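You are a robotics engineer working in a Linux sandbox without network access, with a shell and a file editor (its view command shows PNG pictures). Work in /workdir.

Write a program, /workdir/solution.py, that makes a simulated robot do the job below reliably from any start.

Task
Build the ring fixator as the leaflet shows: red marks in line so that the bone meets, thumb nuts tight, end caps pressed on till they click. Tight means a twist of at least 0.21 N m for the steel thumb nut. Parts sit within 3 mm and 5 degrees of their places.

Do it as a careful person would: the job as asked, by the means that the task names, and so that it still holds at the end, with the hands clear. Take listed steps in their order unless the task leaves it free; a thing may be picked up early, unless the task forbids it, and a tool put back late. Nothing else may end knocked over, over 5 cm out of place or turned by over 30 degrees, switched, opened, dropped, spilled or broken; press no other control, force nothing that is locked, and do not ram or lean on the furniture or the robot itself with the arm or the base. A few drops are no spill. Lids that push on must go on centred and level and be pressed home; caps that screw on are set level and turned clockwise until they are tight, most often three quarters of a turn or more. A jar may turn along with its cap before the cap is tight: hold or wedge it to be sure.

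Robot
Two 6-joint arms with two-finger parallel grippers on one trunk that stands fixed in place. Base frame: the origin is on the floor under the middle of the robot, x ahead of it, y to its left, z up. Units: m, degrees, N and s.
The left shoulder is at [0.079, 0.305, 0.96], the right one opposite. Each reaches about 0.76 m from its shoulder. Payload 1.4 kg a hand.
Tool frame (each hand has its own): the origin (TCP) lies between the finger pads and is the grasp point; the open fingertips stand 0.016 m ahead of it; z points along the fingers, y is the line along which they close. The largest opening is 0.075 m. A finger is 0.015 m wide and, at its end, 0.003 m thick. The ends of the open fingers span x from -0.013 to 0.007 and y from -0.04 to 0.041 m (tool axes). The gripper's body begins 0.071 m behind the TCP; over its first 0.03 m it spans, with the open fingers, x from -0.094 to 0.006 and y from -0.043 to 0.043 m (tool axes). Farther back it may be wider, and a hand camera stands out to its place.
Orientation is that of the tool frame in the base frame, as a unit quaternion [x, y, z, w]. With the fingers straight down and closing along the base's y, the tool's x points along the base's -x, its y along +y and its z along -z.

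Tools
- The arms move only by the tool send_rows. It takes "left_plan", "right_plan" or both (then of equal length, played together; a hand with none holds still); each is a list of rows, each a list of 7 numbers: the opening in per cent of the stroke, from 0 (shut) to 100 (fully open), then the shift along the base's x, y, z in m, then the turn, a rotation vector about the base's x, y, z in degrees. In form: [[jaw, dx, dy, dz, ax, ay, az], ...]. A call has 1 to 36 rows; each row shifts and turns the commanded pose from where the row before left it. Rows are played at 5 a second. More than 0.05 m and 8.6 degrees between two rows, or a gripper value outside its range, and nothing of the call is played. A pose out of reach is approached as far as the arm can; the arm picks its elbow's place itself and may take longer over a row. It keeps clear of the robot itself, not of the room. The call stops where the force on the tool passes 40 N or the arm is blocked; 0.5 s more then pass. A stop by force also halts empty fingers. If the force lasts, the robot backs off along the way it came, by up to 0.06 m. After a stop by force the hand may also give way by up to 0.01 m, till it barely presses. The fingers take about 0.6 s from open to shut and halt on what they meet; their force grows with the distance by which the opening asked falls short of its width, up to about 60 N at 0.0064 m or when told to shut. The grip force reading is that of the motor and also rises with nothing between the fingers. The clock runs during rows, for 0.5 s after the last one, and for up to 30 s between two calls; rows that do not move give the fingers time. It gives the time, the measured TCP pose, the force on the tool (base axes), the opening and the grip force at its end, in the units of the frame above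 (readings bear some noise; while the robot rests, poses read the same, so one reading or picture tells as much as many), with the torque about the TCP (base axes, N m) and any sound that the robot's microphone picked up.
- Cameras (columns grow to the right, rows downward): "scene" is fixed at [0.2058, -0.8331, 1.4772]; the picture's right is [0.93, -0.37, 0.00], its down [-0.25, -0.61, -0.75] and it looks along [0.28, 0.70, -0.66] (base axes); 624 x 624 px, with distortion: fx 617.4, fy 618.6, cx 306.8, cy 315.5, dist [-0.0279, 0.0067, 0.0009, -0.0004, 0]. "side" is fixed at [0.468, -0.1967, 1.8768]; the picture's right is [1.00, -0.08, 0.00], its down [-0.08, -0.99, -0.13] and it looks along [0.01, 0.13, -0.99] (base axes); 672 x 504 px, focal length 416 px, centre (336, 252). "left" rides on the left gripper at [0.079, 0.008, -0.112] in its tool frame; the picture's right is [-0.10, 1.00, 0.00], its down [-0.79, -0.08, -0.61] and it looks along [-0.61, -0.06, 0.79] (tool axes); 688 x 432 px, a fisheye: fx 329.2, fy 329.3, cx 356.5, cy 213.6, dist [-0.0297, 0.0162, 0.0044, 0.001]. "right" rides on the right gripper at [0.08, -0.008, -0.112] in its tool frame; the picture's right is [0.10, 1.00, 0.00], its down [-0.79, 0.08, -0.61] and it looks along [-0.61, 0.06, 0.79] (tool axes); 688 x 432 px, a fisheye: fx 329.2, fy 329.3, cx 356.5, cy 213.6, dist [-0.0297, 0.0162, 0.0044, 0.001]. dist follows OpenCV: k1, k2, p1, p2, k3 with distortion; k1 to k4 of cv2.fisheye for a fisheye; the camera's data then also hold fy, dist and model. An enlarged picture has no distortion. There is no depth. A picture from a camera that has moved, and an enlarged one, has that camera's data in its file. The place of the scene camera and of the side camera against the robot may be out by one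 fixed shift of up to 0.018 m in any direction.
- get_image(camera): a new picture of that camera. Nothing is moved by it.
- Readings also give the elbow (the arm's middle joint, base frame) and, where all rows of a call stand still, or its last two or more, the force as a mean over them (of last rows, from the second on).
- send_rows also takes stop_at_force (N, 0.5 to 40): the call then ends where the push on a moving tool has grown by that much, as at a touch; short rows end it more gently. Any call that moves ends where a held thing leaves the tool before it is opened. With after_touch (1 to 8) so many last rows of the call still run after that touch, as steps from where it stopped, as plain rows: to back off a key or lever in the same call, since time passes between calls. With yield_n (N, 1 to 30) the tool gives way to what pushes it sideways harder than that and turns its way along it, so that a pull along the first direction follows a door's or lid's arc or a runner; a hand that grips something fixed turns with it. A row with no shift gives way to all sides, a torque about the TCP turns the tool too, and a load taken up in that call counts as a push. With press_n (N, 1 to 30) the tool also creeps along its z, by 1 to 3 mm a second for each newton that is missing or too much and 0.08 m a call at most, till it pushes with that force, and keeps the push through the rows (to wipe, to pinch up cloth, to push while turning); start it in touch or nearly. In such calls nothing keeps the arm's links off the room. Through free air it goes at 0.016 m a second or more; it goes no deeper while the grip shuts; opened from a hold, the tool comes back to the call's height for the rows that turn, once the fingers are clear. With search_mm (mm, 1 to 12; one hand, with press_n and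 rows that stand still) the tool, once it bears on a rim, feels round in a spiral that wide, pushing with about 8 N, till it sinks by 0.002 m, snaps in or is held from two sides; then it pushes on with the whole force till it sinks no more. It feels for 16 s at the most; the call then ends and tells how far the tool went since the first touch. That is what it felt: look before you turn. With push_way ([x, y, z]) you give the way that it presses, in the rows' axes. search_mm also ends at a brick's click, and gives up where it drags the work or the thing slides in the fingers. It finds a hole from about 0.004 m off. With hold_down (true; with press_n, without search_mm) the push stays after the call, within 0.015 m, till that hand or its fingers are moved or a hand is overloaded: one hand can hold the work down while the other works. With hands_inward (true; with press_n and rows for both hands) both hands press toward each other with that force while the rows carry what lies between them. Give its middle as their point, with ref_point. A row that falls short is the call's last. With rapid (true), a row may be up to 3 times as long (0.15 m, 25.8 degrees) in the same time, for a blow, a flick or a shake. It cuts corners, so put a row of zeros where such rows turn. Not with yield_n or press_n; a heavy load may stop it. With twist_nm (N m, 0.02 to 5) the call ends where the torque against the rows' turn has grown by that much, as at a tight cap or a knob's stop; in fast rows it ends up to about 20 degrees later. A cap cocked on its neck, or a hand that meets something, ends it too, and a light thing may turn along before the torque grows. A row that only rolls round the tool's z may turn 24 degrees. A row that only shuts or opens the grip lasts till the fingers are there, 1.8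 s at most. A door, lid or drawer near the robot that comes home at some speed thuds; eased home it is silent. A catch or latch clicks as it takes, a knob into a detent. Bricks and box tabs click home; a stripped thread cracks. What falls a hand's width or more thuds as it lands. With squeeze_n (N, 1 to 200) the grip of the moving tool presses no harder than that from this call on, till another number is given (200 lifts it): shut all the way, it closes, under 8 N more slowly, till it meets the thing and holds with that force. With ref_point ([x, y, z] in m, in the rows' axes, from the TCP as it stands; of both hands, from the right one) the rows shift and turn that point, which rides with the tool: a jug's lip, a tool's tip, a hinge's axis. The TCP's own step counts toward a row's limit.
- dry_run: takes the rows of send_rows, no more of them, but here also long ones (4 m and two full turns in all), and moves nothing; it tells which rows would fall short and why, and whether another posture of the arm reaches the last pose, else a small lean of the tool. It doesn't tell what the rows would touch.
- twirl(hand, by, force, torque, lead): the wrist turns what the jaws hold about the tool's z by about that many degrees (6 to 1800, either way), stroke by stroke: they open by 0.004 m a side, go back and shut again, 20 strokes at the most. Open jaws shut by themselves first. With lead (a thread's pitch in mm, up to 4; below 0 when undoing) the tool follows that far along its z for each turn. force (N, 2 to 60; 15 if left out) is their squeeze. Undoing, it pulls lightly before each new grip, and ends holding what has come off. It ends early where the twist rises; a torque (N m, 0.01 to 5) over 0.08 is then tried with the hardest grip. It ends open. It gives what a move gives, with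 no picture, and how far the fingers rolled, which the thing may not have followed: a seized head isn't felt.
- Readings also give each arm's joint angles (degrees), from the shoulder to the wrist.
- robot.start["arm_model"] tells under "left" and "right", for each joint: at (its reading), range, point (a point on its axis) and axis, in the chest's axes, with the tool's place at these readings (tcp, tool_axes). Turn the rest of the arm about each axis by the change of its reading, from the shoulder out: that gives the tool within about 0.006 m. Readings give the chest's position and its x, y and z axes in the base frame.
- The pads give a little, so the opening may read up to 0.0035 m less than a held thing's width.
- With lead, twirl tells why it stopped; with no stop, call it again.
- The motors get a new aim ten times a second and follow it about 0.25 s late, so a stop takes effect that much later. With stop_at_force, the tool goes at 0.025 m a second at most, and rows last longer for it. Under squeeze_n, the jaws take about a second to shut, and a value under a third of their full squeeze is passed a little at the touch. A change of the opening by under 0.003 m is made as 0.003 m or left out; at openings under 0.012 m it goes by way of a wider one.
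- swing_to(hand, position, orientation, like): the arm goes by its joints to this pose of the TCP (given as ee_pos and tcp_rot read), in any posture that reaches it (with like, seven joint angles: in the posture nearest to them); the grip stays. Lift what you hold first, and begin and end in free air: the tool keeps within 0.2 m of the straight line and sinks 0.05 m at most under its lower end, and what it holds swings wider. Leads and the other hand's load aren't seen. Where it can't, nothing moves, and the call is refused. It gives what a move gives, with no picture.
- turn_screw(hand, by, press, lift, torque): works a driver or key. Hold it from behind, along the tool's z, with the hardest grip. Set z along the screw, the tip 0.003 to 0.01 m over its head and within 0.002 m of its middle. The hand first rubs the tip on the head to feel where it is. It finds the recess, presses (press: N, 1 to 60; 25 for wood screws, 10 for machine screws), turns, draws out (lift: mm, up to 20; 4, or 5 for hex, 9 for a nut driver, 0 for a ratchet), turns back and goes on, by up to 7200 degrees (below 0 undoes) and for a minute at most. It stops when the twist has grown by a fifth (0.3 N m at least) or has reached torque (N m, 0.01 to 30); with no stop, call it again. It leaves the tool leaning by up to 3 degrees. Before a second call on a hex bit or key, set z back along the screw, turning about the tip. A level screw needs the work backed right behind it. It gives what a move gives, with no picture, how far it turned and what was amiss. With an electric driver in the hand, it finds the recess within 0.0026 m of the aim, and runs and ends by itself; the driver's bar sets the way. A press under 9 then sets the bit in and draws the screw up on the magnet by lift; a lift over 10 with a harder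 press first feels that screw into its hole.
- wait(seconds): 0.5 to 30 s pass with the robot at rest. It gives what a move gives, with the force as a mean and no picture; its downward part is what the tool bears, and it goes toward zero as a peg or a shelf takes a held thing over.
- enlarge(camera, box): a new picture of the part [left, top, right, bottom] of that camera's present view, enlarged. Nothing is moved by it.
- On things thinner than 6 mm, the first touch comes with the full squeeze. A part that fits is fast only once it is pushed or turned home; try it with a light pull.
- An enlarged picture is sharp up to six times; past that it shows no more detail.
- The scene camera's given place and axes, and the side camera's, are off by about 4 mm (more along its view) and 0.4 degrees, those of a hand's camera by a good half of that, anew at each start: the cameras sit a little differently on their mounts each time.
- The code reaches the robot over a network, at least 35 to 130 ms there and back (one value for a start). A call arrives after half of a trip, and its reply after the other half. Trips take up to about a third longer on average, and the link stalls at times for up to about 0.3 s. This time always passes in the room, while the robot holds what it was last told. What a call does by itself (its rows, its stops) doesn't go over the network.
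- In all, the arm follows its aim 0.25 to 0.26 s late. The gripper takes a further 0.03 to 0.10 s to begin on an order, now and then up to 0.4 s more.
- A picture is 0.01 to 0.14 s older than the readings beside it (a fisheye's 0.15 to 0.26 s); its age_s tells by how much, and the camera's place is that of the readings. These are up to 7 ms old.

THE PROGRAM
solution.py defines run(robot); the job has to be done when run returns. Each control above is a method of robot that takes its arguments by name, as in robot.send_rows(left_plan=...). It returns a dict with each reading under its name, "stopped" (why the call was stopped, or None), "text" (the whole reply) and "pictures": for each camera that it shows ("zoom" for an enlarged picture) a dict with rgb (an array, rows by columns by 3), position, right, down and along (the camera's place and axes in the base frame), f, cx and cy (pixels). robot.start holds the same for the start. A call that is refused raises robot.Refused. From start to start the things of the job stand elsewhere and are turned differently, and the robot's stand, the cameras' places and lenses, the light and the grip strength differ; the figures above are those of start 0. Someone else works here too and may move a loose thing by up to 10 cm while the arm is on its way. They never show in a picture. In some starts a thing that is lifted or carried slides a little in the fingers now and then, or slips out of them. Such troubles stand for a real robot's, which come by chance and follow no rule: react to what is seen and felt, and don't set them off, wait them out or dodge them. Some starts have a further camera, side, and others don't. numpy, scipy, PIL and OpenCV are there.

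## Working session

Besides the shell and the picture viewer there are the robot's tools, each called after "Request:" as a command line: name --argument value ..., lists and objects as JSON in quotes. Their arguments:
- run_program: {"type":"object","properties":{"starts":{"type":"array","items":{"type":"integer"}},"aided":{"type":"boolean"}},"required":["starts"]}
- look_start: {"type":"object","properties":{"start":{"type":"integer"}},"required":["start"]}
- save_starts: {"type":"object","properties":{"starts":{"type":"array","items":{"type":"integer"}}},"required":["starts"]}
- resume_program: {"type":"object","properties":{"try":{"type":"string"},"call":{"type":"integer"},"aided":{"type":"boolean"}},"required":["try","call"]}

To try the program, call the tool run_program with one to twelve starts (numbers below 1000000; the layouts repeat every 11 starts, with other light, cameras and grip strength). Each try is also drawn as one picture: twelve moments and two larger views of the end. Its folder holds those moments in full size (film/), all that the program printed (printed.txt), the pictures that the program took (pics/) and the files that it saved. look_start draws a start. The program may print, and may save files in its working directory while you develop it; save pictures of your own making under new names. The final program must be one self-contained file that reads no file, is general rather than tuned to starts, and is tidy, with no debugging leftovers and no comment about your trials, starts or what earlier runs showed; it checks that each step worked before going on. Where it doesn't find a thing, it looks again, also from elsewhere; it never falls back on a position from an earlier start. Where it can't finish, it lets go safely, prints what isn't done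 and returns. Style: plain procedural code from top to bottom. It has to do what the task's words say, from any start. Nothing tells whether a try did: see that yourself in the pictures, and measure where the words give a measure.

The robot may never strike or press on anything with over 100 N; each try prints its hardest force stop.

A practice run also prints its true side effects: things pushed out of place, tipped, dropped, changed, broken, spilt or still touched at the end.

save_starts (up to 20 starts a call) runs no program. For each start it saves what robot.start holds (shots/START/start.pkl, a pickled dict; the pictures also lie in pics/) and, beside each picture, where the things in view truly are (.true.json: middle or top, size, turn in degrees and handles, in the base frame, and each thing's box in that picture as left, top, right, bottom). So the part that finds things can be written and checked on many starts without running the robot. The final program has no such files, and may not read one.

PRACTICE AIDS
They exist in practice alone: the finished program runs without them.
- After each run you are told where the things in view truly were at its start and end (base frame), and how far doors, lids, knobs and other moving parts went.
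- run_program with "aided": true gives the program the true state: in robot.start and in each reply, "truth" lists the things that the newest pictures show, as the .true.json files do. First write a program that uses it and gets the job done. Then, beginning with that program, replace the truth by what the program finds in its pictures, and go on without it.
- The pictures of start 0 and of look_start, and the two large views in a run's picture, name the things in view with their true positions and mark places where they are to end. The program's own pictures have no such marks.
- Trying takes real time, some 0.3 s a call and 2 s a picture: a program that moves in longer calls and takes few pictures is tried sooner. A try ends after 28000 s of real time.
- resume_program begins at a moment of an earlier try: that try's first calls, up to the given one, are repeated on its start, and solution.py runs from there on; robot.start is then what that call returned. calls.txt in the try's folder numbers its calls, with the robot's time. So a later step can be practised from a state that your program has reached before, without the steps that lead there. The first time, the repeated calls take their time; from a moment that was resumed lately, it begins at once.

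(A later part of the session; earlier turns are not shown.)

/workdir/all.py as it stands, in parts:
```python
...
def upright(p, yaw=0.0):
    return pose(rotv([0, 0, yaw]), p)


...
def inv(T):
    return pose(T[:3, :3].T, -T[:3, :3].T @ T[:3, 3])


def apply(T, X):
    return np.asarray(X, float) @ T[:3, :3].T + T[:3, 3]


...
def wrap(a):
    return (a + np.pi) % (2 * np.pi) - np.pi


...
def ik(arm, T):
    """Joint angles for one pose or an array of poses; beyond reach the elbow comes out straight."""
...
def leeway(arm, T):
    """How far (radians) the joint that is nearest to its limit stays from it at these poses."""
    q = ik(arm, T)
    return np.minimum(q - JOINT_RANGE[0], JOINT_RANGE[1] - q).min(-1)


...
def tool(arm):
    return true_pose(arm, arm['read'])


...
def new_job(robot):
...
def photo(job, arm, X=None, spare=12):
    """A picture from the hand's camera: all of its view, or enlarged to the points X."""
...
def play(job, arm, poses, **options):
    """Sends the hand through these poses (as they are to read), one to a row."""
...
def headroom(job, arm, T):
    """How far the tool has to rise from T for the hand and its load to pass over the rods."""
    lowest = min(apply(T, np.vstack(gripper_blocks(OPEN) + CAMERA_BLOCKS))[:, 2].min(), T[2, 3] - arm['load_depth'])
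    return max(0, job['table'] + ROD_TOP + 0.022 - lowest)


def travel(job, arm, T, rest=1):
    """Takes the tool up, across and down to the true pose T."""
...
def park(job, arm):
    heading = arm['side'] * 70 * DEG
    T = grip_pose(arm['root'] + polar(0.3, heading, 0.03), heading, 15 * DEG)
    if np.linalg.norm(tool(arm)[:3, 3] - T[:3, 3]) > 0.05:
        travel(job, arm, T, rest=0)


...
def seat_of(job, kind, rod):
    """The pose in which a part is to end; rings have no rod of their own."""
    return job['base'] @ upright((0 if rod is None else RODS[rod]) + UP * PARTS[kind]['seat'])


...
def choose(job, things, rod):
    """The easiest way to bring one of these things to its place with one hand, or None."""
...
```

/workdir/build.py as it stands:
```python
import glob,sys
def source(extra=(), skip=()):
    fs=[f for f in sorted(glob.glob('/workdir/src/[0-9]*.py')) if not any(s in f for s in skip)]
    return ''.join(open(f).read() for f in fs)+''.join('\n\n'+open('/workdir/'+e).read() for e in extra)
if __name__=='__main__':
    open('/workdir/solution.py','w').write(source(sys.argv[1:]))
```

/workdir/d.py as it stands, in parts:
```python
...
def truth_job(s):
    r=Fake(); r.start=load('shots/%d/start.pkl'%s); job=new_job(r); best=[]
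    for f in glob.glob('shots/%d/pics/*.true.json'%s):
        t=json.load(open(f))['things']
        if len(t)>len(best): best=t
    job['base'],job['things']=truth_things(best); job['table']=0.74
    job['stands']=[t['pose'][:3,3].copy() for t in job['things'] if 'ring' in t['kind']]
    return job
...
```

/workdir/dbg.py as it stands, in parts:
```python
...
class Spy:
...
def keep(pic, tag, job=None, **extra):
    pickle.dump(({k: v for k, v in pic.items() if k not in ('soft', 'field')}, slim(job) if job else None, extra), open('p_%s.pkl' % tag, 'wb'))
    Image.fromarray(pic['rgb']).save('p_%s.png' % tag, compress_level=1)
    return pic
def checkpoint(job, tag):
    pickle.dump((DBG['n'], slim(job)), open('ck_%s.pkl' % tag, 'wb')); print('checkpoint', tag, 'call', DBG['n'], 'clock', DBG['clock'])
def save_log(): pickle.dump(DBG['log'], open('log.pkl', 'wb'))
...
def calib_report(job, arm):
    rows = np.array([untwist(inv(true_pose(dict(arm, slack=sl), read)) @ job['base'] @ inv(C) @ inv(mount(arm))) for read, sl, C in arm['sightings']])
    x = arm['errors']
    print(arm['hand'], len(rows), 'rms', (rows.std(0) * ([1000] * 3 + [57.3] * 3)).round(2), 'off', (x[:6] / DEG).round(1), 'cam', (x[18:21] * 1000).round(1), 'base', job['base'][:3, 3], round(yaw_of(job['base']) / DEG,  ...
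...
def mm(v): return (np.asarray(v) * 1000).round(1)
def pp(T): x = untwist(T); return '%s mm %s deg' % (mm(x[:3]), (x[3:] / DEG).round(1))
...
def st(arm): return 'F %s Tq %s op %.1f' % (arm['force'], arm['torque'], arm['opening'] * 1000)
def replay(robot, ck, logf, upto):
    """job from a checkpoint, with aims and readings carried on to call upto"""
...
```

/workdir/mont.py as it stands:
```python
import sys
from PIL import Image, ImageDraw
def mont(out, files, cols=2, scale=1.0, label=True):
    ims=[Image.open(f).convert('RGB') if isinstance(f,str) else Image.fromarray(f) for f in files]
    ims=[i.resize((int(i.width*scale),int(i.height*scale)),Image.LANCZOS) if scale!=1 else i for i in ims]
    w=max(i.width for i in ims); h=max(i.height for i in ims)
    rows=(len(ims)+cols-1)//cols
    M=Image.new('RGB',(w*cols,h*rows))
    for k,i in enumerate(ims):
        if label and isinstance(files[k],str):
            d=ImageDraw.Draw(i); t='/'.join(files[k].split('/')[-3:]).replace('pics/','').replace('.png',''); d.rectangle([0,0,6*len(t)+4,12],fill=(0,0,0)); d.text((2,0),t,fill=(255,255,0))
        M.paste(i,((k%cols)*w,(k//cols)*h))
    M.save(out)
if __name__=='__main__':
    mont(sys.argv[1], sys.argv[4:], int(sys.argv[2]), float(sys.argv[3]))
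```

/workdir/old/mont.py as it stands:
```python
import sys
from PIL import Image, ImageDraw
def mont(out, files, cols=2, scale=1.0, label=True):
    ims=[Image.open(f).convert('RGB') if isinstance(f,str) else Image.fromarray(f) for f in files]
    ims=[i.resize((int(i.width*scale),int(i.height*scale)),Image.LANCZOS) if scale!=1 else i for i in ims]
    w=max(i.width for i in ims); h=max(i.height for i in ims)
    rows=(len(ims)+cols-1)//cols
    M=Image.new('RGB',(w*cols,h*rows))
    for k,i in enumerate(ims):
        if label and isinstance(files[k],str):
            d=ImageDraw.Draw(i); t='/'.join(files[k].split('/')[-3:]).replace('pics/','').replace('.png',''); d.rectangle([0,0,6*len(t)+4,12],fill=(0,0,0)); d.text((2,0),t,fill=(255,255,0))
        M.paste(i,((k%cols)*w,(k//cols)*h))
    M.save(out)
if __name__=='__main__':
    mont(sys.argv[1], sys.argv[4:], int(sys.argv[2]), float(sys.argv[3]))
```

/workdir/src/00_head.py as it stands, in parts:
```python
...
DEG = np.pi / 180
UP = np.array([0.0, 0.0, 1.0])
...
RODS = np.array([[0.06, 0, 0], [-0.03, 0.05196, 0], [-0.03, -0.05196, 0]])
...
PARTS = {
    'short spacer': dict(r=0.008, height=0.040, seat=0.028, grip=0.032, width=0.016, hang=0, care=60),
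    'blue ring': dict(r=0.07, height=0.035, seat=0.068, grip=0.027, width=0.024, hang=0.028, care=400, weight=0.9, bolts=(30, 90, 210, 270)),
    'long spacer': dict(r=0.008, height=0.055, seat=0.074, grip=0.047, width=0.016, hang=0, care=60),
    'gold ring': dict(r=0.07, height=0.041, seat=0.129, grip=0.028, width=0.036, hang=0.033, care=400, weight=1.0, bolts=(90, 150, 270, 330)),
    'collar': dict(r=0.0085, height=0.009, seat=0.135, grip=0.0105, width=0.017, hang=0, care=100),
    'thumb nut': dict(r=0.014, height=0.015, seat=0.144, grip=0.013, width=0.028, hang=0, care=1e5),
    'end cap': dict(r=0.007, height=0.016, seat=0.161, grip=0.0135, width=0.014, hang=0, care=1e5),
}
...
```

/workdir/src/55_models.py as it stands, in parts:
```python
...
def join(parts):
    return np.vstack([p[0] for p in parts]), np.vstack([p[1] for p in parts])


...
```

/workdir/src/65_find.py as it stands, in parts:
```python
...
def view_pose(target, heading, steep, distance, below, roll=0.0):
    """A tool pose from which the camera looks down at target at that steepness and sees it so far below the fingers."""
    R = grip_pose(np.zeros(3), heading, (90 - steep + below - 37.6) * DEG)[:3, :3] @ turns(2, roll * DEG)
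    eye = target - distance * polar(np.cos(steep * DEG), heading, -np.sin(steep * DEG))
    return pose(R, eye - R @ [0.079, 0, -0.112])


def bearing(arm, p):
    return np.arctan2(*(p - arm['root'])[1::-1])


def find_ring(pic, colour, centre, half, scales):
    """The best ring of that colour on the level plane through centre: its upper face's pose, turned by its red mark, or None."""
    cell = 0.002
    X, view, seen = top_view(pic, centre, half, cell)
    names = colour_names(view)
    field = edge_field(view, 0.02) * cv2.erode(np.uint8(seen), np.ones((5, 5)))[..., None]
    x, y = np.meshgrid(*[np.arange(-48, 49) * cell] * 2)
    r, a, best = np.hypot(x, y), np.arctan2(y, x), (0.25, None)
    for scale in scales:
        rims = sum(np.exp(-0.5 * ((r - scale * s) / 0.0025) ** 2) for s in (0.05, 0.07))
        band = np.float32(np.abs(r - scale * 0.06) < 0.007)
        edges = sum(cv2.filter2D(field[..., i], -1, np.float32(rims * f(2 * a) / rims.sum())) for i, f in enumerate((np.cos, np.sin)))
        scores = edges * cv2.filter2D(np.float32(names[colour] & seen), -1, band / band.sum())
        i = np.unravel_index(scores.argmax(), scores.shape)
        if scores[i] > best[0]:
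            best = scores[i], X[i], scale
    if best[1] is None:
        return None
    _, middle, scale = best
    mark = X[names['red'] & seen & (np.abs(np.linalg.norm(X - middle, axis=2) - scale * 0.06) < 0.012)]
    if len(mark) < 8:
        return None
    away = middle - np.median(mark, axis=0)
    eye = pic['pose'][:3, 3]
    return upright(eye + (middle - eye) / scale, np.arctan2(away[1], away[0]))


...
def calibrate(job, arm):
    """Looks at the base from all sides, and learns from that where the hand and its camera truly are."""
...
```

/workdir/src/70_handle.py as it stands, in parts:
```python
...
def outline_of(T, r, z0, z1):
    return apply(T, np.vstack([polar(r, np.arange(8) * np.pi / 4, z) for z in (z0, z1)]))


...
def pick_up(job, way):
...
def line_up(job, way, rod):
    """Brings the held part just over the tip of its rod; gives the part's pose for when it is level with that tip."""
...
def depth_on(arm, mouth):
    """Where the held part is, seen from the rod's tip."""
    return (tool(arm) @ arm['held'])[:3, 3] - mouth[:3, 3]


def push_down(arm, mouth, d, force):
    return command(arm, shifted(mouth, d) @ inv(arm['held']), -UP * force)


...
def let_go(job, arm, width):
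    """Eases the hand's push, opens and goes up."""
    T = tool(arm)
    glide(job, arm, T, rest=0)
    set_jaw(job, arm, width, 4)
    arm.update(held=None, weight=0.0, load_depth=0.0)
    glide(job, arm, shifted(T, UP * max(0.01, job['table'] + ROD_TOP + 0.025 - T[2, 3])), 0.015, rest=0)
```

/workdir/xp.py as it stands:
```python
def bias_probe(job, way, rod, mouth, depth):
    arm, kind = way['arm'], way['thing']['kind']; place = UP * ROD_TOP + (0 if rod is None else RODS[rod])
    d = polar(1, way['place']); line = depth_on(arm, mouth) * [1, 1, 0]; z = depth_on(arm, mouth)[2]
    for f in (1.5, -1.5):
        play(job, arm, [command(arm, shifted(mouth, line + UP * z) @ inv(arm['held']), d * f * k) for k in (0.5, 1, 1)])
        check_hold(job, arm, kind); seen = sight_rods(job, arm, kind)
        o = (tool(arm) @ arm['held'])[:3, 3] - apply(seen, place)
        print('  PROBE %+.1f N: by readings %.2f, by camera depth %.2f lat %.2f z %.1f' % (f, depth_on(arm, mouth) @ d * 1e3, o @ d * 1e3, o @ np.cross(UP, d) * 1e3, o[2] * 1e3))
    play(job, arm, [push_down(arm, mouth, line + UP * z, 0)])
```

Request:
resume_program --try "runs/020_start7" --call 508 --aided true

```text
start 7: the program ran to its end; ended at 894 s after 41 calls; force stops 0; side effects: fix nut0 is still touched; picture: runs/022_start7/film.png
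truly, at the start (base frame, m): fixator base middle [0.483, -0.05, 0.826], turned -90.0 degrees; blue fixator ring middle [0.531, 0.146, 0.788], turned -6.0 degrees; gold fixator ring middle [0.464, -0.254, 0.786], turned -178.0 degrees; long spacer middle [0.471, 0.331, 0.775], turned -98.0 degrees; short spacer middle [0.478, 0.386, 0.768], turned -98.0 degrees; steel collar middle [0.501, -0.403, 0.752], turned -81.0 degrees; long spacer middle [0.525, 0.324, 0.775], turned -98.0 degrees; short spacer middle [0.533, 0.378, 0.768], turned -98.0 degrees; steel collar middle [0.555, -0.394, 0.752], turned -81.0 degrees; long spacer middle [0.58, 0.316, 0.775], turned -98.0 degrees; short spacer middle [0.587, 0.371, 0.768], turned -98.0 degrees; steel collar middle [0.61, -0.386, 0.752], turned -81.0 degrees; steel thumb nut middle [0.509, -0.452, 0.755], turned -81.0 degrees; end cap middle [0.517, -0.502, 0.756], turned -81.0 degrees; steel thumb nut middle [0.563, -0.444, 0.755], turned -81.0 degrees; end cap middle [0.571, -0.493, 0.756], turned -81.0 degrees
truly, at the end (base frame, m): fixator base middle [0.483, -0.05, 0.826], turned -90.0 degrees; blue fixator ring middle [0.483, -0.05, 0.816], turned -90.0 degrees; gold fixator ring middle [0.484, -0.051, 0.875], turned -91.0 degrees; long spacer middle [0.543, -0.05, 0.841], turned -70.0 degrees; short spacer middle [0.543, -0.051, 0.788], turned -83.0 degrees; steel collar middle [0.543, -0.051, 0.879], turned 36.0 degrees; long spacer middle [0.453, 0.002, 0.841], turned -89.0 degrees; short spacer middle [0.452, 0.002, 0.788], turned -72.0 degrees; steel collar middle [0.453, 0.002, 0.879], turned 11.0 degrees; long spacer middle [0.453, -0.103, 0.841], turned -88.0 degrees; short spacer middle [0.453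, -0.102, 0.788], turned -94.0 degrees; steel collar middle [0.454, -0.102, 0.879], turned -40.0 degrees; steel thumb nut middle [0.453, -0.102, 0.891], turned 11.0 degrees; end cap middle [0.517, -0.502, 0.756], turned -81.0 degrees; steel thumb nut middle [0.563, -0.444, 0.755], turned -81.0 degrees; end cap middle [0.571, -0.493, 0.756], turned -81.0 degrees
6 [ 0.9  0.1 -1.3] F [ 0.9 -1.4  2.3] Tq [0.04 0.07 0.07] op 26.9 50.2 
48 head 49.0 [ 0.9  0.1 -1.3] F [-0.7 -1.7  3.8] Tq [ 0.08 -0.01  0.12] op 26.9 50.0 tooth in hand 7.9 share 0.91 nut in hand [-1.4 -0.1  3.9]
44 head 45.0 [ 1.   0.  -1.2] F [ 0.8 -1.3  3.1] Tq [ 0.09 -0.01  0.09] op 26.9 50.1 
40 head 41.2 [ 0.8  0.2 -1.2] F [ 1.3 -0.8  1.4] Tq [0.06 0.05 0.1 ] op 26.9 49.8 
36 head 37.3 [ 0.8  0.3 -1.2] F [-0.8 -1.4  1.9] Tq [-0.02 -0.15  0.18] op 26.9 50.3 tooth in hand 8.5 share 0.92 nut in hand [-1.4 -0.1  3.9]
32 head 33.8 [ 0.9  0.1 -1.1] F [ 0.2 -0.6  1.2] Tq [-0.04 -0.1   0.21] op 26.9 49.9 
28 head 30.0 [ 1.2  0.1 -1.2] F [ 1.6 -0.3 -0.3] Tq [-0.08 -0.07  0.24] op 26.9 50.7 
24 head 25.4 [ 1.5  0.3 -1.2] F [1.  0.2 0.8] Tq [-0.06 -0.05  0.24] op 26.7 49.7 tooth in hand 14.3 share 0.90 nut in hand [-0.9 -0.1  3.4]
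20 head 21.5 [ 1.8  0.3 -0.7] F [ 0.7 -1.4  0.7] Tq [0.06 0.03 0.21] op 26.6 50.0 
16 head 17.5 [ 2.3  0.4 -0.7] F [-0.3 -1.5 -0.4] Tq [0.22 0.12 0.3 ] op 26.4 49.8 
12 head 13.9 [ 2.4  0.2 -1. ] F [ 0.2 -0.3  1. ] Tq [0.11 0.09 0.31] op 26.4 49.6 tooth in hand 6.0 share 0.94 nut in hand [-0.2 -0.2  3.1]
8 head 10.3 [ 2.5  0.  -1. ] F [1.  0.5 0.8] Tq [-0.1   0.01  0.29] op 26.2 49.6 
4 head 6.4 [ 2.8 -0.1 -1. ] F [ 1.1 -0.4 -0.3] Tq [-0.19 -0.02  0.3 ] op 26.2 49.9 
0 head 2.6 [ 2.9  0.2 -1.1] F [ 2.1 -0.1 -0.2] Tq [-0.24  0.16  0.33] op 26.2 50.0 tooth in hand 8.3 share 0.91 nut in hand [ 0.1 -0.1  2.9]
-4 head -1.3 [ 3.2 -0.  -1.1] F [ 2.4 -0.1  0.3] Tq [-0.21  0.16  0.39] op 26.4 49.8 
-8 head -5.4 [ 3.1 -0.1 -1.1] F [ 2.3 -1.8 -0.4] Tq [-0.15  0.14  0.41] op 26.6 49.6 
-12 head -9.8 [ 2.8 -0.1 -1.2] F [ 1.7 -0.9 -0.3] Tq [-0.15  0.13  0.38] op 26.6 50.2 tooth in hand 0.3 share 0.90 nut in hand [ 0.1 -0.1  2.8]
-16 head -14.2 [ 2.  -0.2 -1.1] F [ 0.7 -0.6 -0.5] Tq [-0.06  0.04  0.28] op 26.9 50.4 
-20 head -18.1 [ 1.3 -0.  -1. ] F [ 0.7 -0.4  0.6] Tq [-0.14  0.11  0.24] op 26.9 49.3 
-24 head -22.8 [ 1.5 -0.2 -1.1] F [-0.2 -1.   0.5] Tq [-0.08  0.1   0.18] op 26.7 50.1 tooth in hand 12.7 share 0.93 nut in hand [-1.1 -0.1  3.7]
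-28 head -26.9 [ 1.5 -0.3 -1. ] F [ 1.  -1.3  0. ] Tq [-0.1   0.09  0.15] op 26.6 50.3 
-32 head -31.0 [ 2.2 -0.5 -1.2] F [ 1.7 -1.4  0.8] Tq [ 0.15 -0.03  0.28] op 26.4 50.4 
-36 head -34.3 [ 2.6 -1.  -1. ] F [ 2.5 -1.4  0. ] Tq [-0.1   0.18  0.31] op 26.2 49.8 tooth in hand 8.8 share 0.91 nut in hand [ 0.2 -0.1  2.8]
-40 head -38.0 [ 2.7 -1.3 -0.9] F [ 1.1 -1.6  1.6] Tq [-0.01  0.19  0.39] op 26.6 50.0
```

```bash
cd /workdir && head -14 runs/022_start7/printed.txt | cut -c1-200
```

```text
True
tooth in hand 6.4 share 0.88 nut in hand [-1.4 -0.1  3.9]
68 head 68.8 [ 1.1  0.3 -1.2] F [-0.3 -0.5  3.5] Tq [ 0.01 -0.11  0.08] op 26.9 50.5 
64 head 64.6 [ 1.   0.3 -1.1] F [ 0.3 -0.4  2.1] Tq [-0.04 -0.02  0.01] op 26.9 50.0 
60 head 61.0 [ 1.   0.4 -1.2] F [-0.7 -1.2  2.7] Tq [ 0.04 -0.13  0.05] op 26.9 50.4 tooth in hand 7.8 share 0.92 nut in hand [-1.4 -0.1  3.9]
56 head 56.8 [ 0.9  0.2 -1.3] F [-0.4  0.   2.8] Tq [ 0.   -0.04  0.07] op 26.9 50.1 
52 head 52.6 [ 0.9  0.1 -1.3] F [ 0.9 -1.4  2.3] Tq [0.04 0.07 0.07] op 26.9 50.2 
48 head 49.0 [ 0.9  0.1 -1.3] F [-0.7 -1.7  3.8] Tq [ 0.08 -0.01  0.12] op 26.9 50.0 tooth in hand 7.9 share 0.91 nut in hand [-1.4 -0.1  3.9]
44 head 45.0 [ 1.   0.  -1.2] F [ 0.8 -1.3  3.1] Tq [ 0.09 -0.01  0.09] op 26.9 50.1 
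40 head 41.2 [ 0.8  0.2 -1.2] F [ 1.3 -0.8  1.4] Tq [0.06 0.05 0.1 ] op 26.9 49.8 
36 head 37.3 [ 0.8  0.3 -1.2] F [-0.8 -1.4  1.9] Tq [-0.02 -0.15  0.18] op 26.9 50.3 tooth in hand 8.5 share 0.92 nut in hand [-1.4 -0.1  3.9]
32 head 33.8 [ 0.9  0.1 -1.1] F [ 0.2 -0.6  1.2] Tq [-0.04 -0.1   0.21] op 26.9 49.9 
28 head 30.0 [ 1.2  0.1 -1.2] F [ 1.6 -0.3 -0.3] Tq [-0.08 -0.07  0.24] op 26.9 50.7 
24 head 25.4 [ 1.5  0.3 -1.2] F [1.  0.2 0.8] Tq [-0.06 -0.05  0.24] op 26.7 49.7 tooth in hand 14.3 share 0.90 nut in hand [-0.9 -0.1  3.4]
```

```bash
cd /workdir && cat > e15.py <<'E'
def run(robot):
    job = replay(robot, '/workdir/runs/020_start7/ck_s16.pkl', '/workdir/runs/022_start7/log.pkl', 549); L, R = job['arms']['left'], job['arms']['right']
    try:
        arm = R; rod = 2
        let_go(job, arm, 0.04)
        nut = min([t for t in job['things'] if t['kind'] == 'thumb nut'], key=lambda t: t['pose'][0, 3]); nut.update(placed=True, rod=rod, pose=seat_of(job, 'thumb nut', rod))
        kind = 'end cap'; part = PARTS[kind]
        way = choose(job, [t for t in job['things'] if t['kind'] == kind and not t['placed']], rod); arm = way['arm']
        print(kind, rod, arm['hand'], np.round([way['tilt'] / DEG, way['pick'] / DEG, way['place'] / DEG, way['drop'] * 1000]))
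        t = apply(job['base'], RODS[rod] + UP * 0.175)
        watch = lambda tag: keep(photo(job, L, outline_of(upright(t), 0.02, -0.03, 0.03)), tag)
        assert pick_up(job, way)
        mouth = line_up(job, way, rod)
        job['mouth'] = mouth; job['way'] = {k: v for k, v in way.items() if k not in ('arm', 'thing')}; checkpoint(job, 'cap')
        watch('w00')
        play(job, arm, [push_down(arm, mouth, UP * z, f) for z, f in ((0.002, 0), (0, 0), (-0.001, 0.6), (-0.001, 1.2), (-0.001, 1.8), (-0.001, 1.8))])
        print('pressed', mm(depth_on(arm, mouth)), st(arm)); watch('w01')
        last = 2
        for f in (3, 5, 8, 11, 14, 17, 20, 23, 26):
            z = depth_on(arm, mouth)[2]
            r = play(job, arm, [push_down(arm, mouth, UP * z, g) for g in ((last + f) / 2, f, f, f)]); last = f
            print('pressed', f, pp(inv(mouth) @ tool(arm) @ arm['held']), st(arm), r.get('right_mean force'), (ik(arm, arm['aim']) / DEG).round()); watch('w%02d' % f)
            if r['stopped']: break
        z = depth_on(arm, mouth)[2]
        play(job, arm, [push_down(arm, mouth, UP * z, g) for g in np.linspace(last, 0, 8)])
        print('eased', pp(inv(mouth) @ tool(arm) @ arm['held']), st(arm)); watch('w40')
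        let_go(job, arm, 0.025); watch('w50')
    except Exception: traceback.print_exc()
    save_log()
E
python3 build.py dbg.py xp.py e15.py; tail -2 runs/022_start7/calls.txt | cut -c1-200
```

```text
548 892.2 s enlarge
549 894.0 s send_rows
```

Request:
resume_program --try "runs/022_start7" --call 549 --aided true

```text
start 7: the program ran to its end; ended at 944 s after 42 calls; force stops 0; side effects: none; picture: runs/023_start7/film.png
truly, at the start (base frame, m): fixator base middle [0.483, -0.05, 0.826], turned -90.0 degrees; blue fixator ring middle [0.531, 0.146, 0.788], turned -6.0 degrees; gold fixator ring middle [0.464, -0.254, 0.786], turned -178.0 degrees; long spacer middle [0.471, 0.331, 0.775], turned -98.0 degrees; short spacer middle [0.478, 0.386, 0.768], turned -98.0 degrees; steel collar middle [0.501, -0.403, 0.752], turned -81.0 degrees; long spacer middle [0.525, 0.324, 0.775], turned -98.0 degrees; short spacer middle [0.533, 0.378, 0.768], turned -98.0 degrees; steel collar middle [0.555, -0.394, 0.752], turned -81.0 degrees; long spacer middle [0.58, 0.316, 0.775], turned -98.0 degrees; short spacer middle [0.587, 0.371, 0.768], turned -98.0 degrees; steel collar middle [0.61, -0.386, 0.752], turned -81.0 degrees; steel thumb nut middle [0.509, -0.452, 0.755], turned -81.0 degrees; end cap middle [0.517, -0.502, 0.756], turned -81.0 degrees; steel thumb nut middle [0.563, -0.444, 0.755], turned -81.0 degrees; end cap middle [0.571, -0.493, 0.756], turned -81.0 degrees
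truly, at the end (base frame, m): fixator base middle [0.483, -0.05, 0.826], turned -90.0 degrees; blue fixator ring middle [0.483, -0.05, 0.816], turned -90.0 degrees; gold fixator ring middle [0.483, -0.051, 0.875], turned -91.0 degrees; long spacer middle [0.543, -0.05, 0.841], turned -70.0 degrees; short spacer middle [0.543, -0.051, 0.788], turned -83.0 degrees; steel collar middle [0.543, -0.051, 0.879], turned 36.0 degrees; long spacer middle [0.453, 0.002, 0.841], turned -89.0 degrees; short spacer middle [0.452, 0.002, 0.788], turned -72.0 degrees; steel collar middle [0.453, 0.002, 0.879], turned 11.0 degrees; long spacer middle [0.453, -0.103, 0.841], turned -88.0 degrees; short spacer middle [0.453, -0.102, 0.788], turned -94.0 degrees; steel collar middle [0.454, -0.102, 0.879], turned -40.0 degrees; steel thumb nut middle [0.453, -0.102, 0.891], turned 11.0 degrees; end cap middle [0.453, -0.102, 0.911], turned -5.0 degrees; steel thumb nut middle [0.563, -0.444, 0.755], turned -81.0 degrees; end cap middle [0.571, -0.493, 0.756], turned -81.0 degrees
end cap 2 right [ 35. -90. -15.   0.]
  554_locate share 0.97 d [-0.9 -2.7  1.9] 
  557_locate share 1.00 d [0.5 0.8 0.2] 
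  opening 0.0128 grip point [ 0.9 -0.   8.2]
  561_hold share 0.98 d [ 0.2  1.3 -0.3] [-0.5 -0.2  0. ]
  564_rods share 0.65 d [ 0.3 -0.7 -0.4] 
  off [0.5 0.5 4.8] mm [-0.  -0.3  0. ] deg
checkpoint cap call 564 clock 919.6
pressed [-1.9  0.1 -7.2] F [0.  0.3 0. ] Tq [-0.05 -0.01 -0.01] op 12.8
pressed 3 [ 0.3  0.8 -9.9] mm [ 0.1  0.2 -0.1] deg F [-0.7 -0.5  2.8] Tq [ 0.02 -0.02  0.02] op 12.8 [-0.03, -0.32, 3.14] [31. 24. 93. 42. 22. 42.]
pressed 5 [  0.5   0.9 -10.3] mm [-0.1 -0.  -0. ] deg F [ 0.3 -0.1  6.1] Tq [0.01 0.04 0.03] op 12.8 [0.51, 0.16, 6.31] [31. 25. 93. 42. 22. 42.]
pressed 8 [  0.2   1.4 -10.8] mm [-0.   0.2 -0. ] deg F [0.  0.8 7.6] Tq [ 0.01 -0.01  0.04] op 12.8 [-0.37, -0.48, 8.79] [31. 26. 94. 44. 21. 42.]
pressed 11 [  0.2   1.7 -11.4] mm [0.1 0.2 0. ] deg F [-1.  -0.3 11.9] Tq [-0.03 -0.01  0.01] op 12.8 [-0.83, -0.36, 12.22] [32. 27. 95. 45. 21. 42.]
  [576] heard: snap
pressed 14 [ -0.4   2.4 -12.8] mm [ 0.4  0.4 -0.2] deg F [ 0.2  0.2 14. ] Tq [-0.04 -0.02 -0.02] op 12.8 [-0.27, -0.24, 14.77] [31. 28. 96. 46. 20. 42.]
pressed 17 [ -1.1   3.7 -13.5] mm [ 0.4  0.6 -0.4] deg F [-0.3 -1.  18.7] Tq [ 0.01 -0.05  0.  ] op 12.8 [-1.61, -0.84, 18.56] [31. 29. 97. 47. 19. 42.]
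pressed 20 [ -2.    4.8 -15. ] mm [ 0.4  0.7 -0. ] deg F [-0.5 -0.2 22. ] Tq [-0.01 -0.04 -0.01] op 12.8 [-0.79, -0.36, 21.09] [32. 30. 97. 48. 19. 42.]
pressed 23 [ -2.9   6.2 -18.8] mm [1.1 1.3 0.2] deg F [-1.3 -0.7 23.5] Tq [-0.01 -0.07 -0.04] op 12.8 [-0.68, -0.45, 22.25] [32. 31. 98. 48. 18. 42.]
pressed 26 [ -3.5   6.3 -21. ] mm [1.1 1.3 0. ] deg F [-2.1 -0.7 26.5] Tq [-0.03 -0.1   0.01] op 13.0 [-2.26, -0.64, 26.46] [ 31.  32. 100.  49.  18.  42.]
eased [ -0.7  -0.3 -10.9] mm [-1.   0.3 -0.3] deg F [-2.   0.3  6. ] Tq [-0.02  0.08 -0.05] op 13.0
```

```bash
cd /workdir && cat runs/023_start7/printed.txt | cut -c1-220; python3 mont.py tmp/m.png 5 0.48 runs/023_start7/p_w*.png runs/023_start7/p_*hold.png runs/023_start7/p_*locate.png
```

```text
end cap 2 right [ 35. -90. -15.   0.]
  554_locate share 0.97 d [-0.9 -2.7  1.9] 
  557_locate share 1.00 d [0.5 0.8 0.2] 
  opening 0.0128 grip point [ 0.9 -0.   8.2]
  561_hold share 0.98 d [ 0.2  1.3 -0.3] [-0.5 -0.2  0. ]
  564_rods share 0.65 d [ 0.3 -0.7 -0.4] 
  off [0.5 0.5 4.8] mm [-0.  -0.3  0. ] deg
checkpoint cap call 564 clock 919.6
pressed [-1.9  0.1 -7.2] F [0.  0.3 0. ] Tq [-0.05 -0.01 -0.01] op 12.8
pressed 3 [ 0.3  0.8 -9.9] mm [ 0.1  0.2 -0.1] deg F [-0.7 -0.5  2.8] Tq [ 0.02 -0.02  0.02] op 12.8 [-0.03, -0.32, 3.14] [31. 24. 93. 42. 22. 42.]
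pressed 5 [  0.5   0.9 -10.3] mm [-0.1 -0.  -0. ] deg F [ 0.3 -0.1  6.1] Tq [0.01 0.04 0.03] op 12.8 [0.51, 0.16, 6.31] [31. 25. 93. 42. 22. 42.]
pressed 8 [  0.2   1.4 -10.8] mm [-0.   0.2 -0. ] deg F [0.  0.8 7.6] Tq [ 0.01 -0.01  0.04] op 12.8 [-0.37, -0.48, 8.79] [31. 26. 94. 44. 21. 42.]
pressed 11 [  0.2   1.7 -11.4] mm [0.1 0.2 0. ] deg F [-1.  -0.3 11.9] Tq [-0.03 -0.01  0.01] op 12.8 [-0.83, -0.36, 12.22] [32. 27. 95. 45. 21. 42.]
  [576] heard: snap
pressed 14 [ -0.4   2.4 -12.8] mm [ 0.4  0.4 -0.2] deg F [ 0.2  0.2 14. ] Tq [-0.04 -0.02 -0.02] op 12.8 [-0.27, -0.24, 14.77] [31. 28. 96. 46. 20. 42.]
pressed 17 [ -1.1   3.7 -13.5] mm [ 0.4  0.6 -0.4] deg F [-0.3 -1.  18.7] Tq [ 0.01 -0.05  0.  ] op 12.8 [-1.61, -0.84, 18.56] [31. 29. 97. 47. 19. 42.]
pressed 20 [ -2.    4.8 -15. ] mm [ 0.4  0.7 -0. ] deg F [-0.5 -0.2 22. ] Tq [-0.01 -0.04 -0.01] op 12.8 [-0.79, -0.36, 21.09] [32. 30. 97. 48. 19. 42.]
pressed 23 [ -2.9   6.2 -18.8] mm [1.1 1.3 0.2] deg F [-1.3 -0.7 23.5] Tq [-0.01 -0.07 -0.04] op 12.8 [-0.68, -0.45, 22.25] [32. 31. 98. 48. 18. 42.]
pressed 26 [ -3.5   6.3 -21. ] mm [1.1 1.3 0. ] deg F [-2.1 -0.7 26.5] Tq [-0.03 -0.1   0.01] op 13.0 [-2.26, -0.64, 26.46] [ 31.  32. 100.  49.  18.  42.]
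eased [ -0.7  -0.3 -10.9] mm [-1.   0.3 -0.3] deg F [-2.   0.3  6. ] Tq [-0.02  0.08 -0.05] op 13.0
```

View /workdir/tmp/m.png

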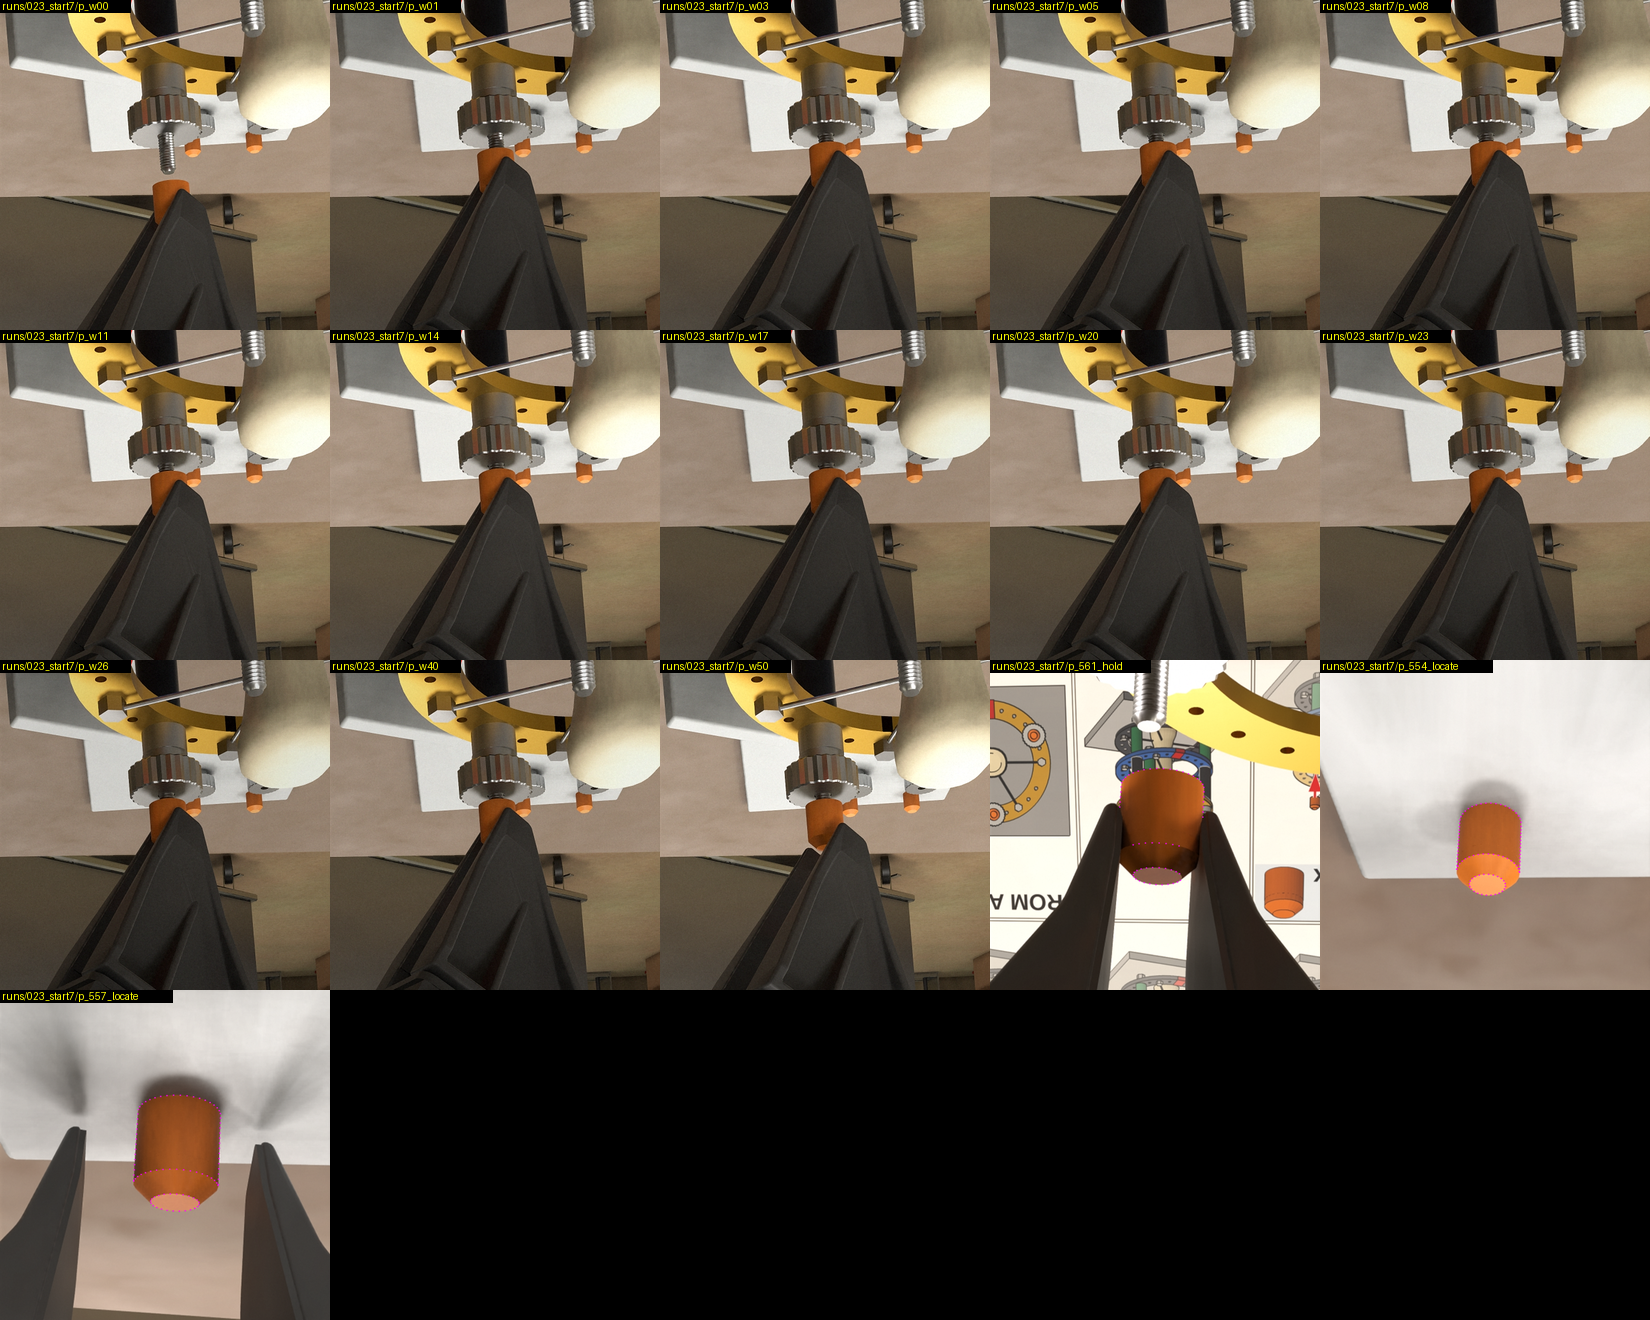

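```bash
cd /workdir && cat > t28.py <<'E'
from d import *
for s in range(11):
    job=truth_job(s); o=['L%d base %s'%(s,job['base'][:2,3].round(2))]
    for k in PARTS:
        P=np.array([t['pose'][:2,3] for t in job['things'] if t['kind']==k])
        o.append('%s %s'%(k[:5],P.mean(0).round(2)) if len(P) else k+' none')
    allp=np.array([t['pose'][:2,3] for t in job['things']])
    print(' '.join(o).replace('  ',' '),'| x',allp[:,0].min().round(2),allp[:,0].max().round(2),'y',allp[:,1].min().round(2),allp[:,1].max().round(2), job['arms']['left']['root'].round(3))
E
python3 t28.py; ls shots/0/pics; python3 mont.py tmp/m.png 4 0.62 shots/{0,1,2,3,4,5,6,8,9,10}/pics/*scene.png
```

```text
L0 base [ 0.53 -0.1 ] short [0.52 0.34] blue [0.55 0.1 ] long [0.5 0.29] gold [ 0.48 -0.29] colla [ 0.54 -0.45] thumb [ 0.53 -0.49] end c [ 0.52 -0.54] | x 0.45 0.6 y -0.56 0.36 [0.06 0.3  0.96]
L1 base [0.43 0.2 ] short [0.53 0.63] blue [0.45 0.4 ] long [0.53 0.57] gold [ 0.56 -0.01] colla [ 0.34 -0.14] thumb [ 0.34 -0.19] end c [ 0.34 -0.24] | x 0.28 0.59 y -0.24 0.63 [0.06 0.3  0.96]
L2 base [ 0.58 -0.05] short [0.51 0.38] blue [0.62 0.16] long [0.54 0.34] gold [ 0.49 -0.28] colla [ 0.56 -0.4 ] thumb [ 0.56 -0.45] end c [ 0.56 -0.5 ] | x 0.46 0.62 y -0.51 0.41 [0.06 0.3  0.96]
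L3 base [0.53 0. ] short [0.46 0.42] blue [0.6 0.21] long [0.47 0.36] gold [ 0.58 -0.23] colla [ 0.52 -0.38] thumb [ 0.52 -0.42] end c [ 0.53 -0.47] | x 0.4 0.6 y -0.48 0.43 [0.06 0.3  0.96]
L4 base [0.53 0. ] short [0.44 0.33] blue [0.66 0.21] long [0.42 0.28] gold [ 0.65 -0.21] colla [ 0.46 -0.37] thumb [ 0.46 -0.42] end c [ 0.47 -0.47] | x 0.37 0.66 y -0.47 0.35 [0.06 0.3  0.96]
L5 base [ 0.55 -0. ] short [0.55 0.43] blue [0.55 0.2 ] long [0.54 0.38] gold [ 0.51 -0.21] colla [ 0.51 -0.36] thumb [ 0.5 -0.41] end c [ 0.5 -0.46] | x 0.45 0.61 y -0.46 0.45 [0.06 0.3  0.96]
L6 base [0.48 0.25] short [0.56 0.65] blue [0.5 0.45] long [0.57 0.59] gold [0.52 0.07] colla [ 0.46 -0.13] thumb [ 0.44 -0.17] end c [ 0.41 -0.21] | x 0.36 0.62 y -0.24 0.66 [0.06 0.3  0.96]
L7 base [ 0.48 -0.05] short [0.53 0.38] blue [0.53 0.15] long [0.53 0.32] gold [ 0.46 -0.25] colla [ 0.56 -0.39] thumb [ 0.56 -0.44] end c [ 0.57 -0.49] | x 0.46 0.63 y -0.5 0.39 [0.06 0.3  0.96]
L8 base [0.53 0.1 ] short [0.57 0.51] blue [0.55 0.3 ] long [0.56 0.45] gold [ 0.59 -0.09] colla [ 0.51 -0.26] thumb [ 0.5 -0.31] end c [ 0.48 -0.35] | x 0.43 0.62 y -0.37 0.51 [0.06 0.3  0.96]
L9 base [0.53 0. ] short [0.52 0.42] blue [0.55 0.2 ] long [0.51 0.36] gold [ 0.53 -0.24] colla [ 0.55 -0.37] thumb [ 0.56 -0.42] end c [ 0.56 -0.47] | x 0.46 0.62 y -0.48 0.42 [0.06 0.3  0.96]
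L10 base [0.53 0.2 ] short [0.47 0.64] blue [0.44 0.4 ] long [0.48 0.58] gold [0.52 0.01] colla [ 0.51 -0.14] thumb [ 0.52 -0.19] end c [ 0.53 -0.24] | x 0.42 0.58 y -0.25 0.64 [0.06 0.3  0.96]
000_left.json
000_left.png
000_left.true.json
000_right.json
000_right.png
000_right.true.json
000_scene.json
000_scene.png
000_scene.true.json
000_side.json
000_side.png
000_side.true.json
```

View /workdir/tmp/m.png

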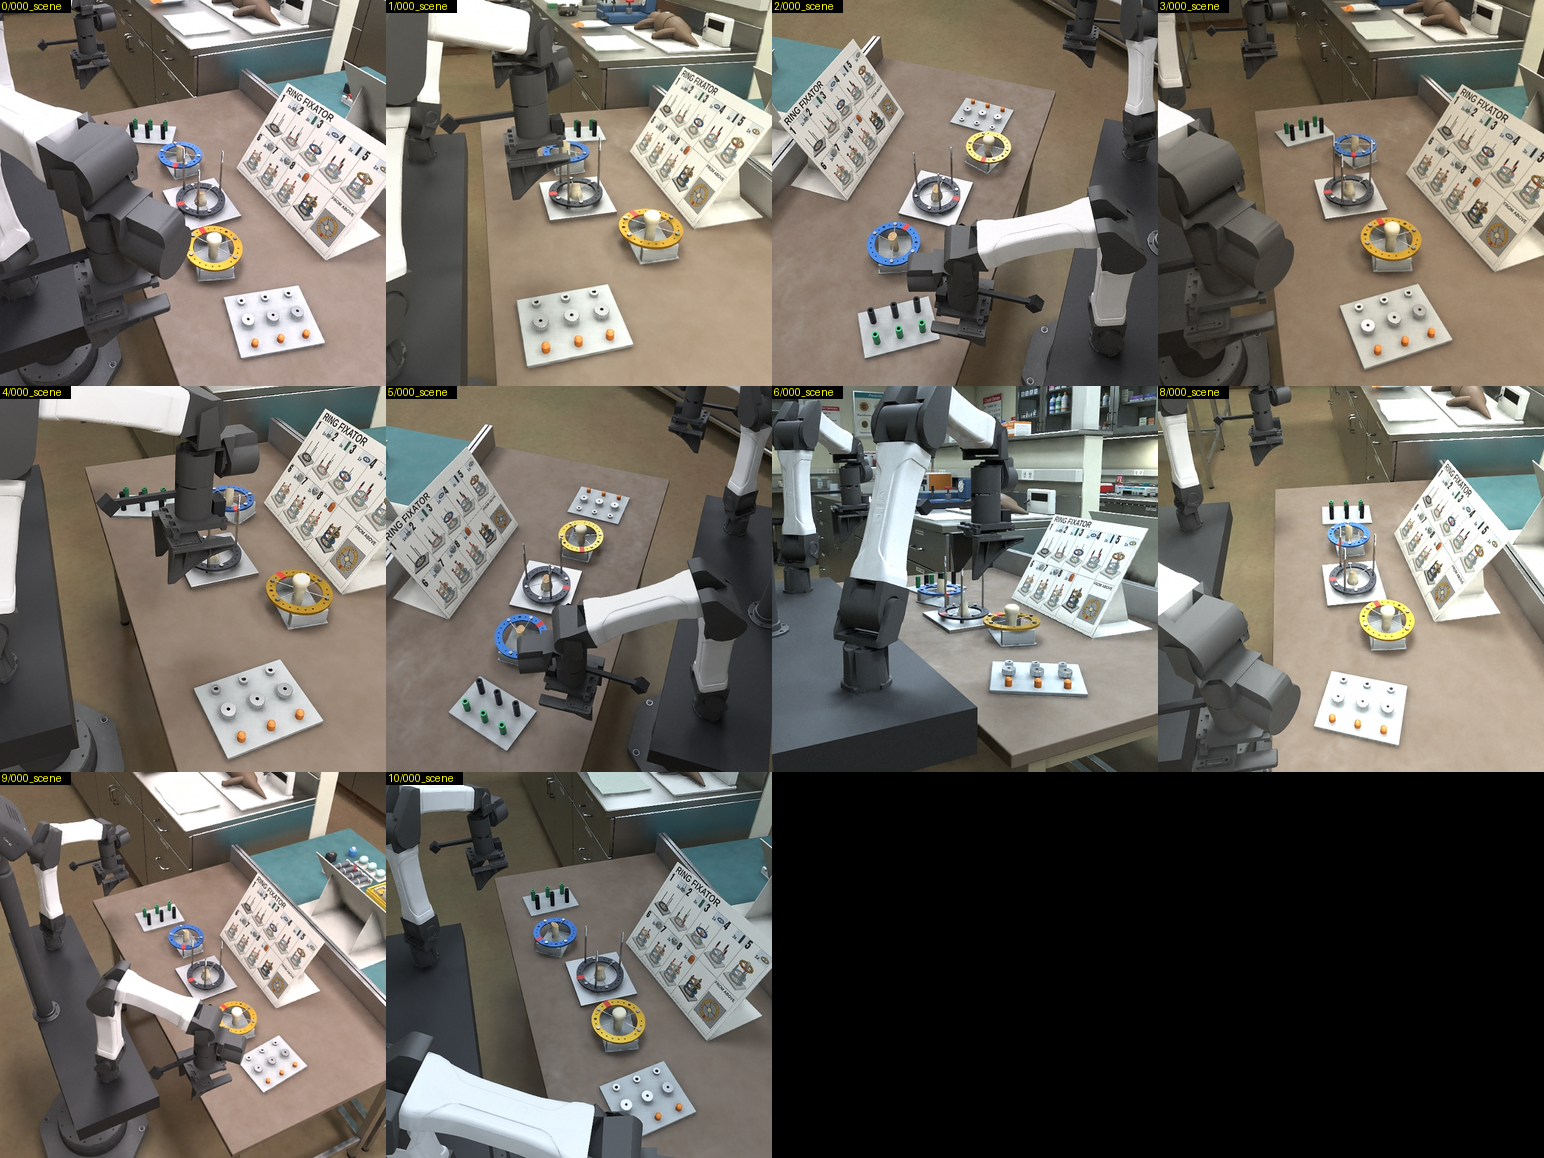

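```bash
cd /workdir && python3 - <<'E'
s=open('src/65_find.py').read()
s=s.replace('''def find_ring(''','''def look_at(job, arm, target, heading, steep, distance):
    """Takes the hand's camera to a view of target, as near to the one asked as the arm allows; False if there is none."""
    own, best = bearing(arm, target), (np.inf, None)
    for k in (0, 0.3, 0.6, 1):
        for more in (0, -8, 8, -16, 16, 24):
            for back in np.arange(0, 0.25, 0.04):
                view = view_pose(target, heading + k * wrap(own - heading), steep + more, distance + back, 16)
                cost = 40 * k + abs(more) + 250 * back
                if cost < best[0] and leeway(arm, view) > 8 * DEG and headroom(job, arm, view) == 0:
                    best = cost, view
    if best[1] is not None:
        travel(job, arm, best[1], rest=2)
    return best[1] is not None


def find_ring(''')
open('src/65_find.py','w').write(s)
s=open('src/00_head.py').read()
s=s.replace("seat=0.161","seat=0.163")
open('src/00_head.py','w').write(s)
E
cat > e16.py <<'E'
def run(robot):
    robot = Spy(robot); job = new_job(robot); L, R = job['arms']['left'], job['arms']['right']
    try:
        park(job, R)
        for arm in (L, R):
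            calibrate(job, arm); calib_report(job, arm)
            for v, aside in enumerate((0, 35)):
                for i, (x, y) in enumerate(((0.42, 0.2), (0.6, 0.2), (0.6, 0.4), (0.42, 0.4))):
                    c = np.array([x, job['base'][1, 3] + arm['side'] * y, job['table'] + 0.02])
                    if look_at(job, arm, c, bearing(arm, c) + aside * DEG * arm['side'], 55, 0.34):
                        keep(photo(job, arm, outline_of(upright(c), 0.13, -0.02, 0.02), 0), '%s%d%d' % (arm['hand'][0], v, i), job, centre=c)
                    else: print('no view', c)
            park(job, arm)
        checkpoint(job, 'cal')
    except Exception: traceback.print_exc()
    save_log()
E
python3 build.py dbg.py xp.py e16.py
```

```text
(no output)
```

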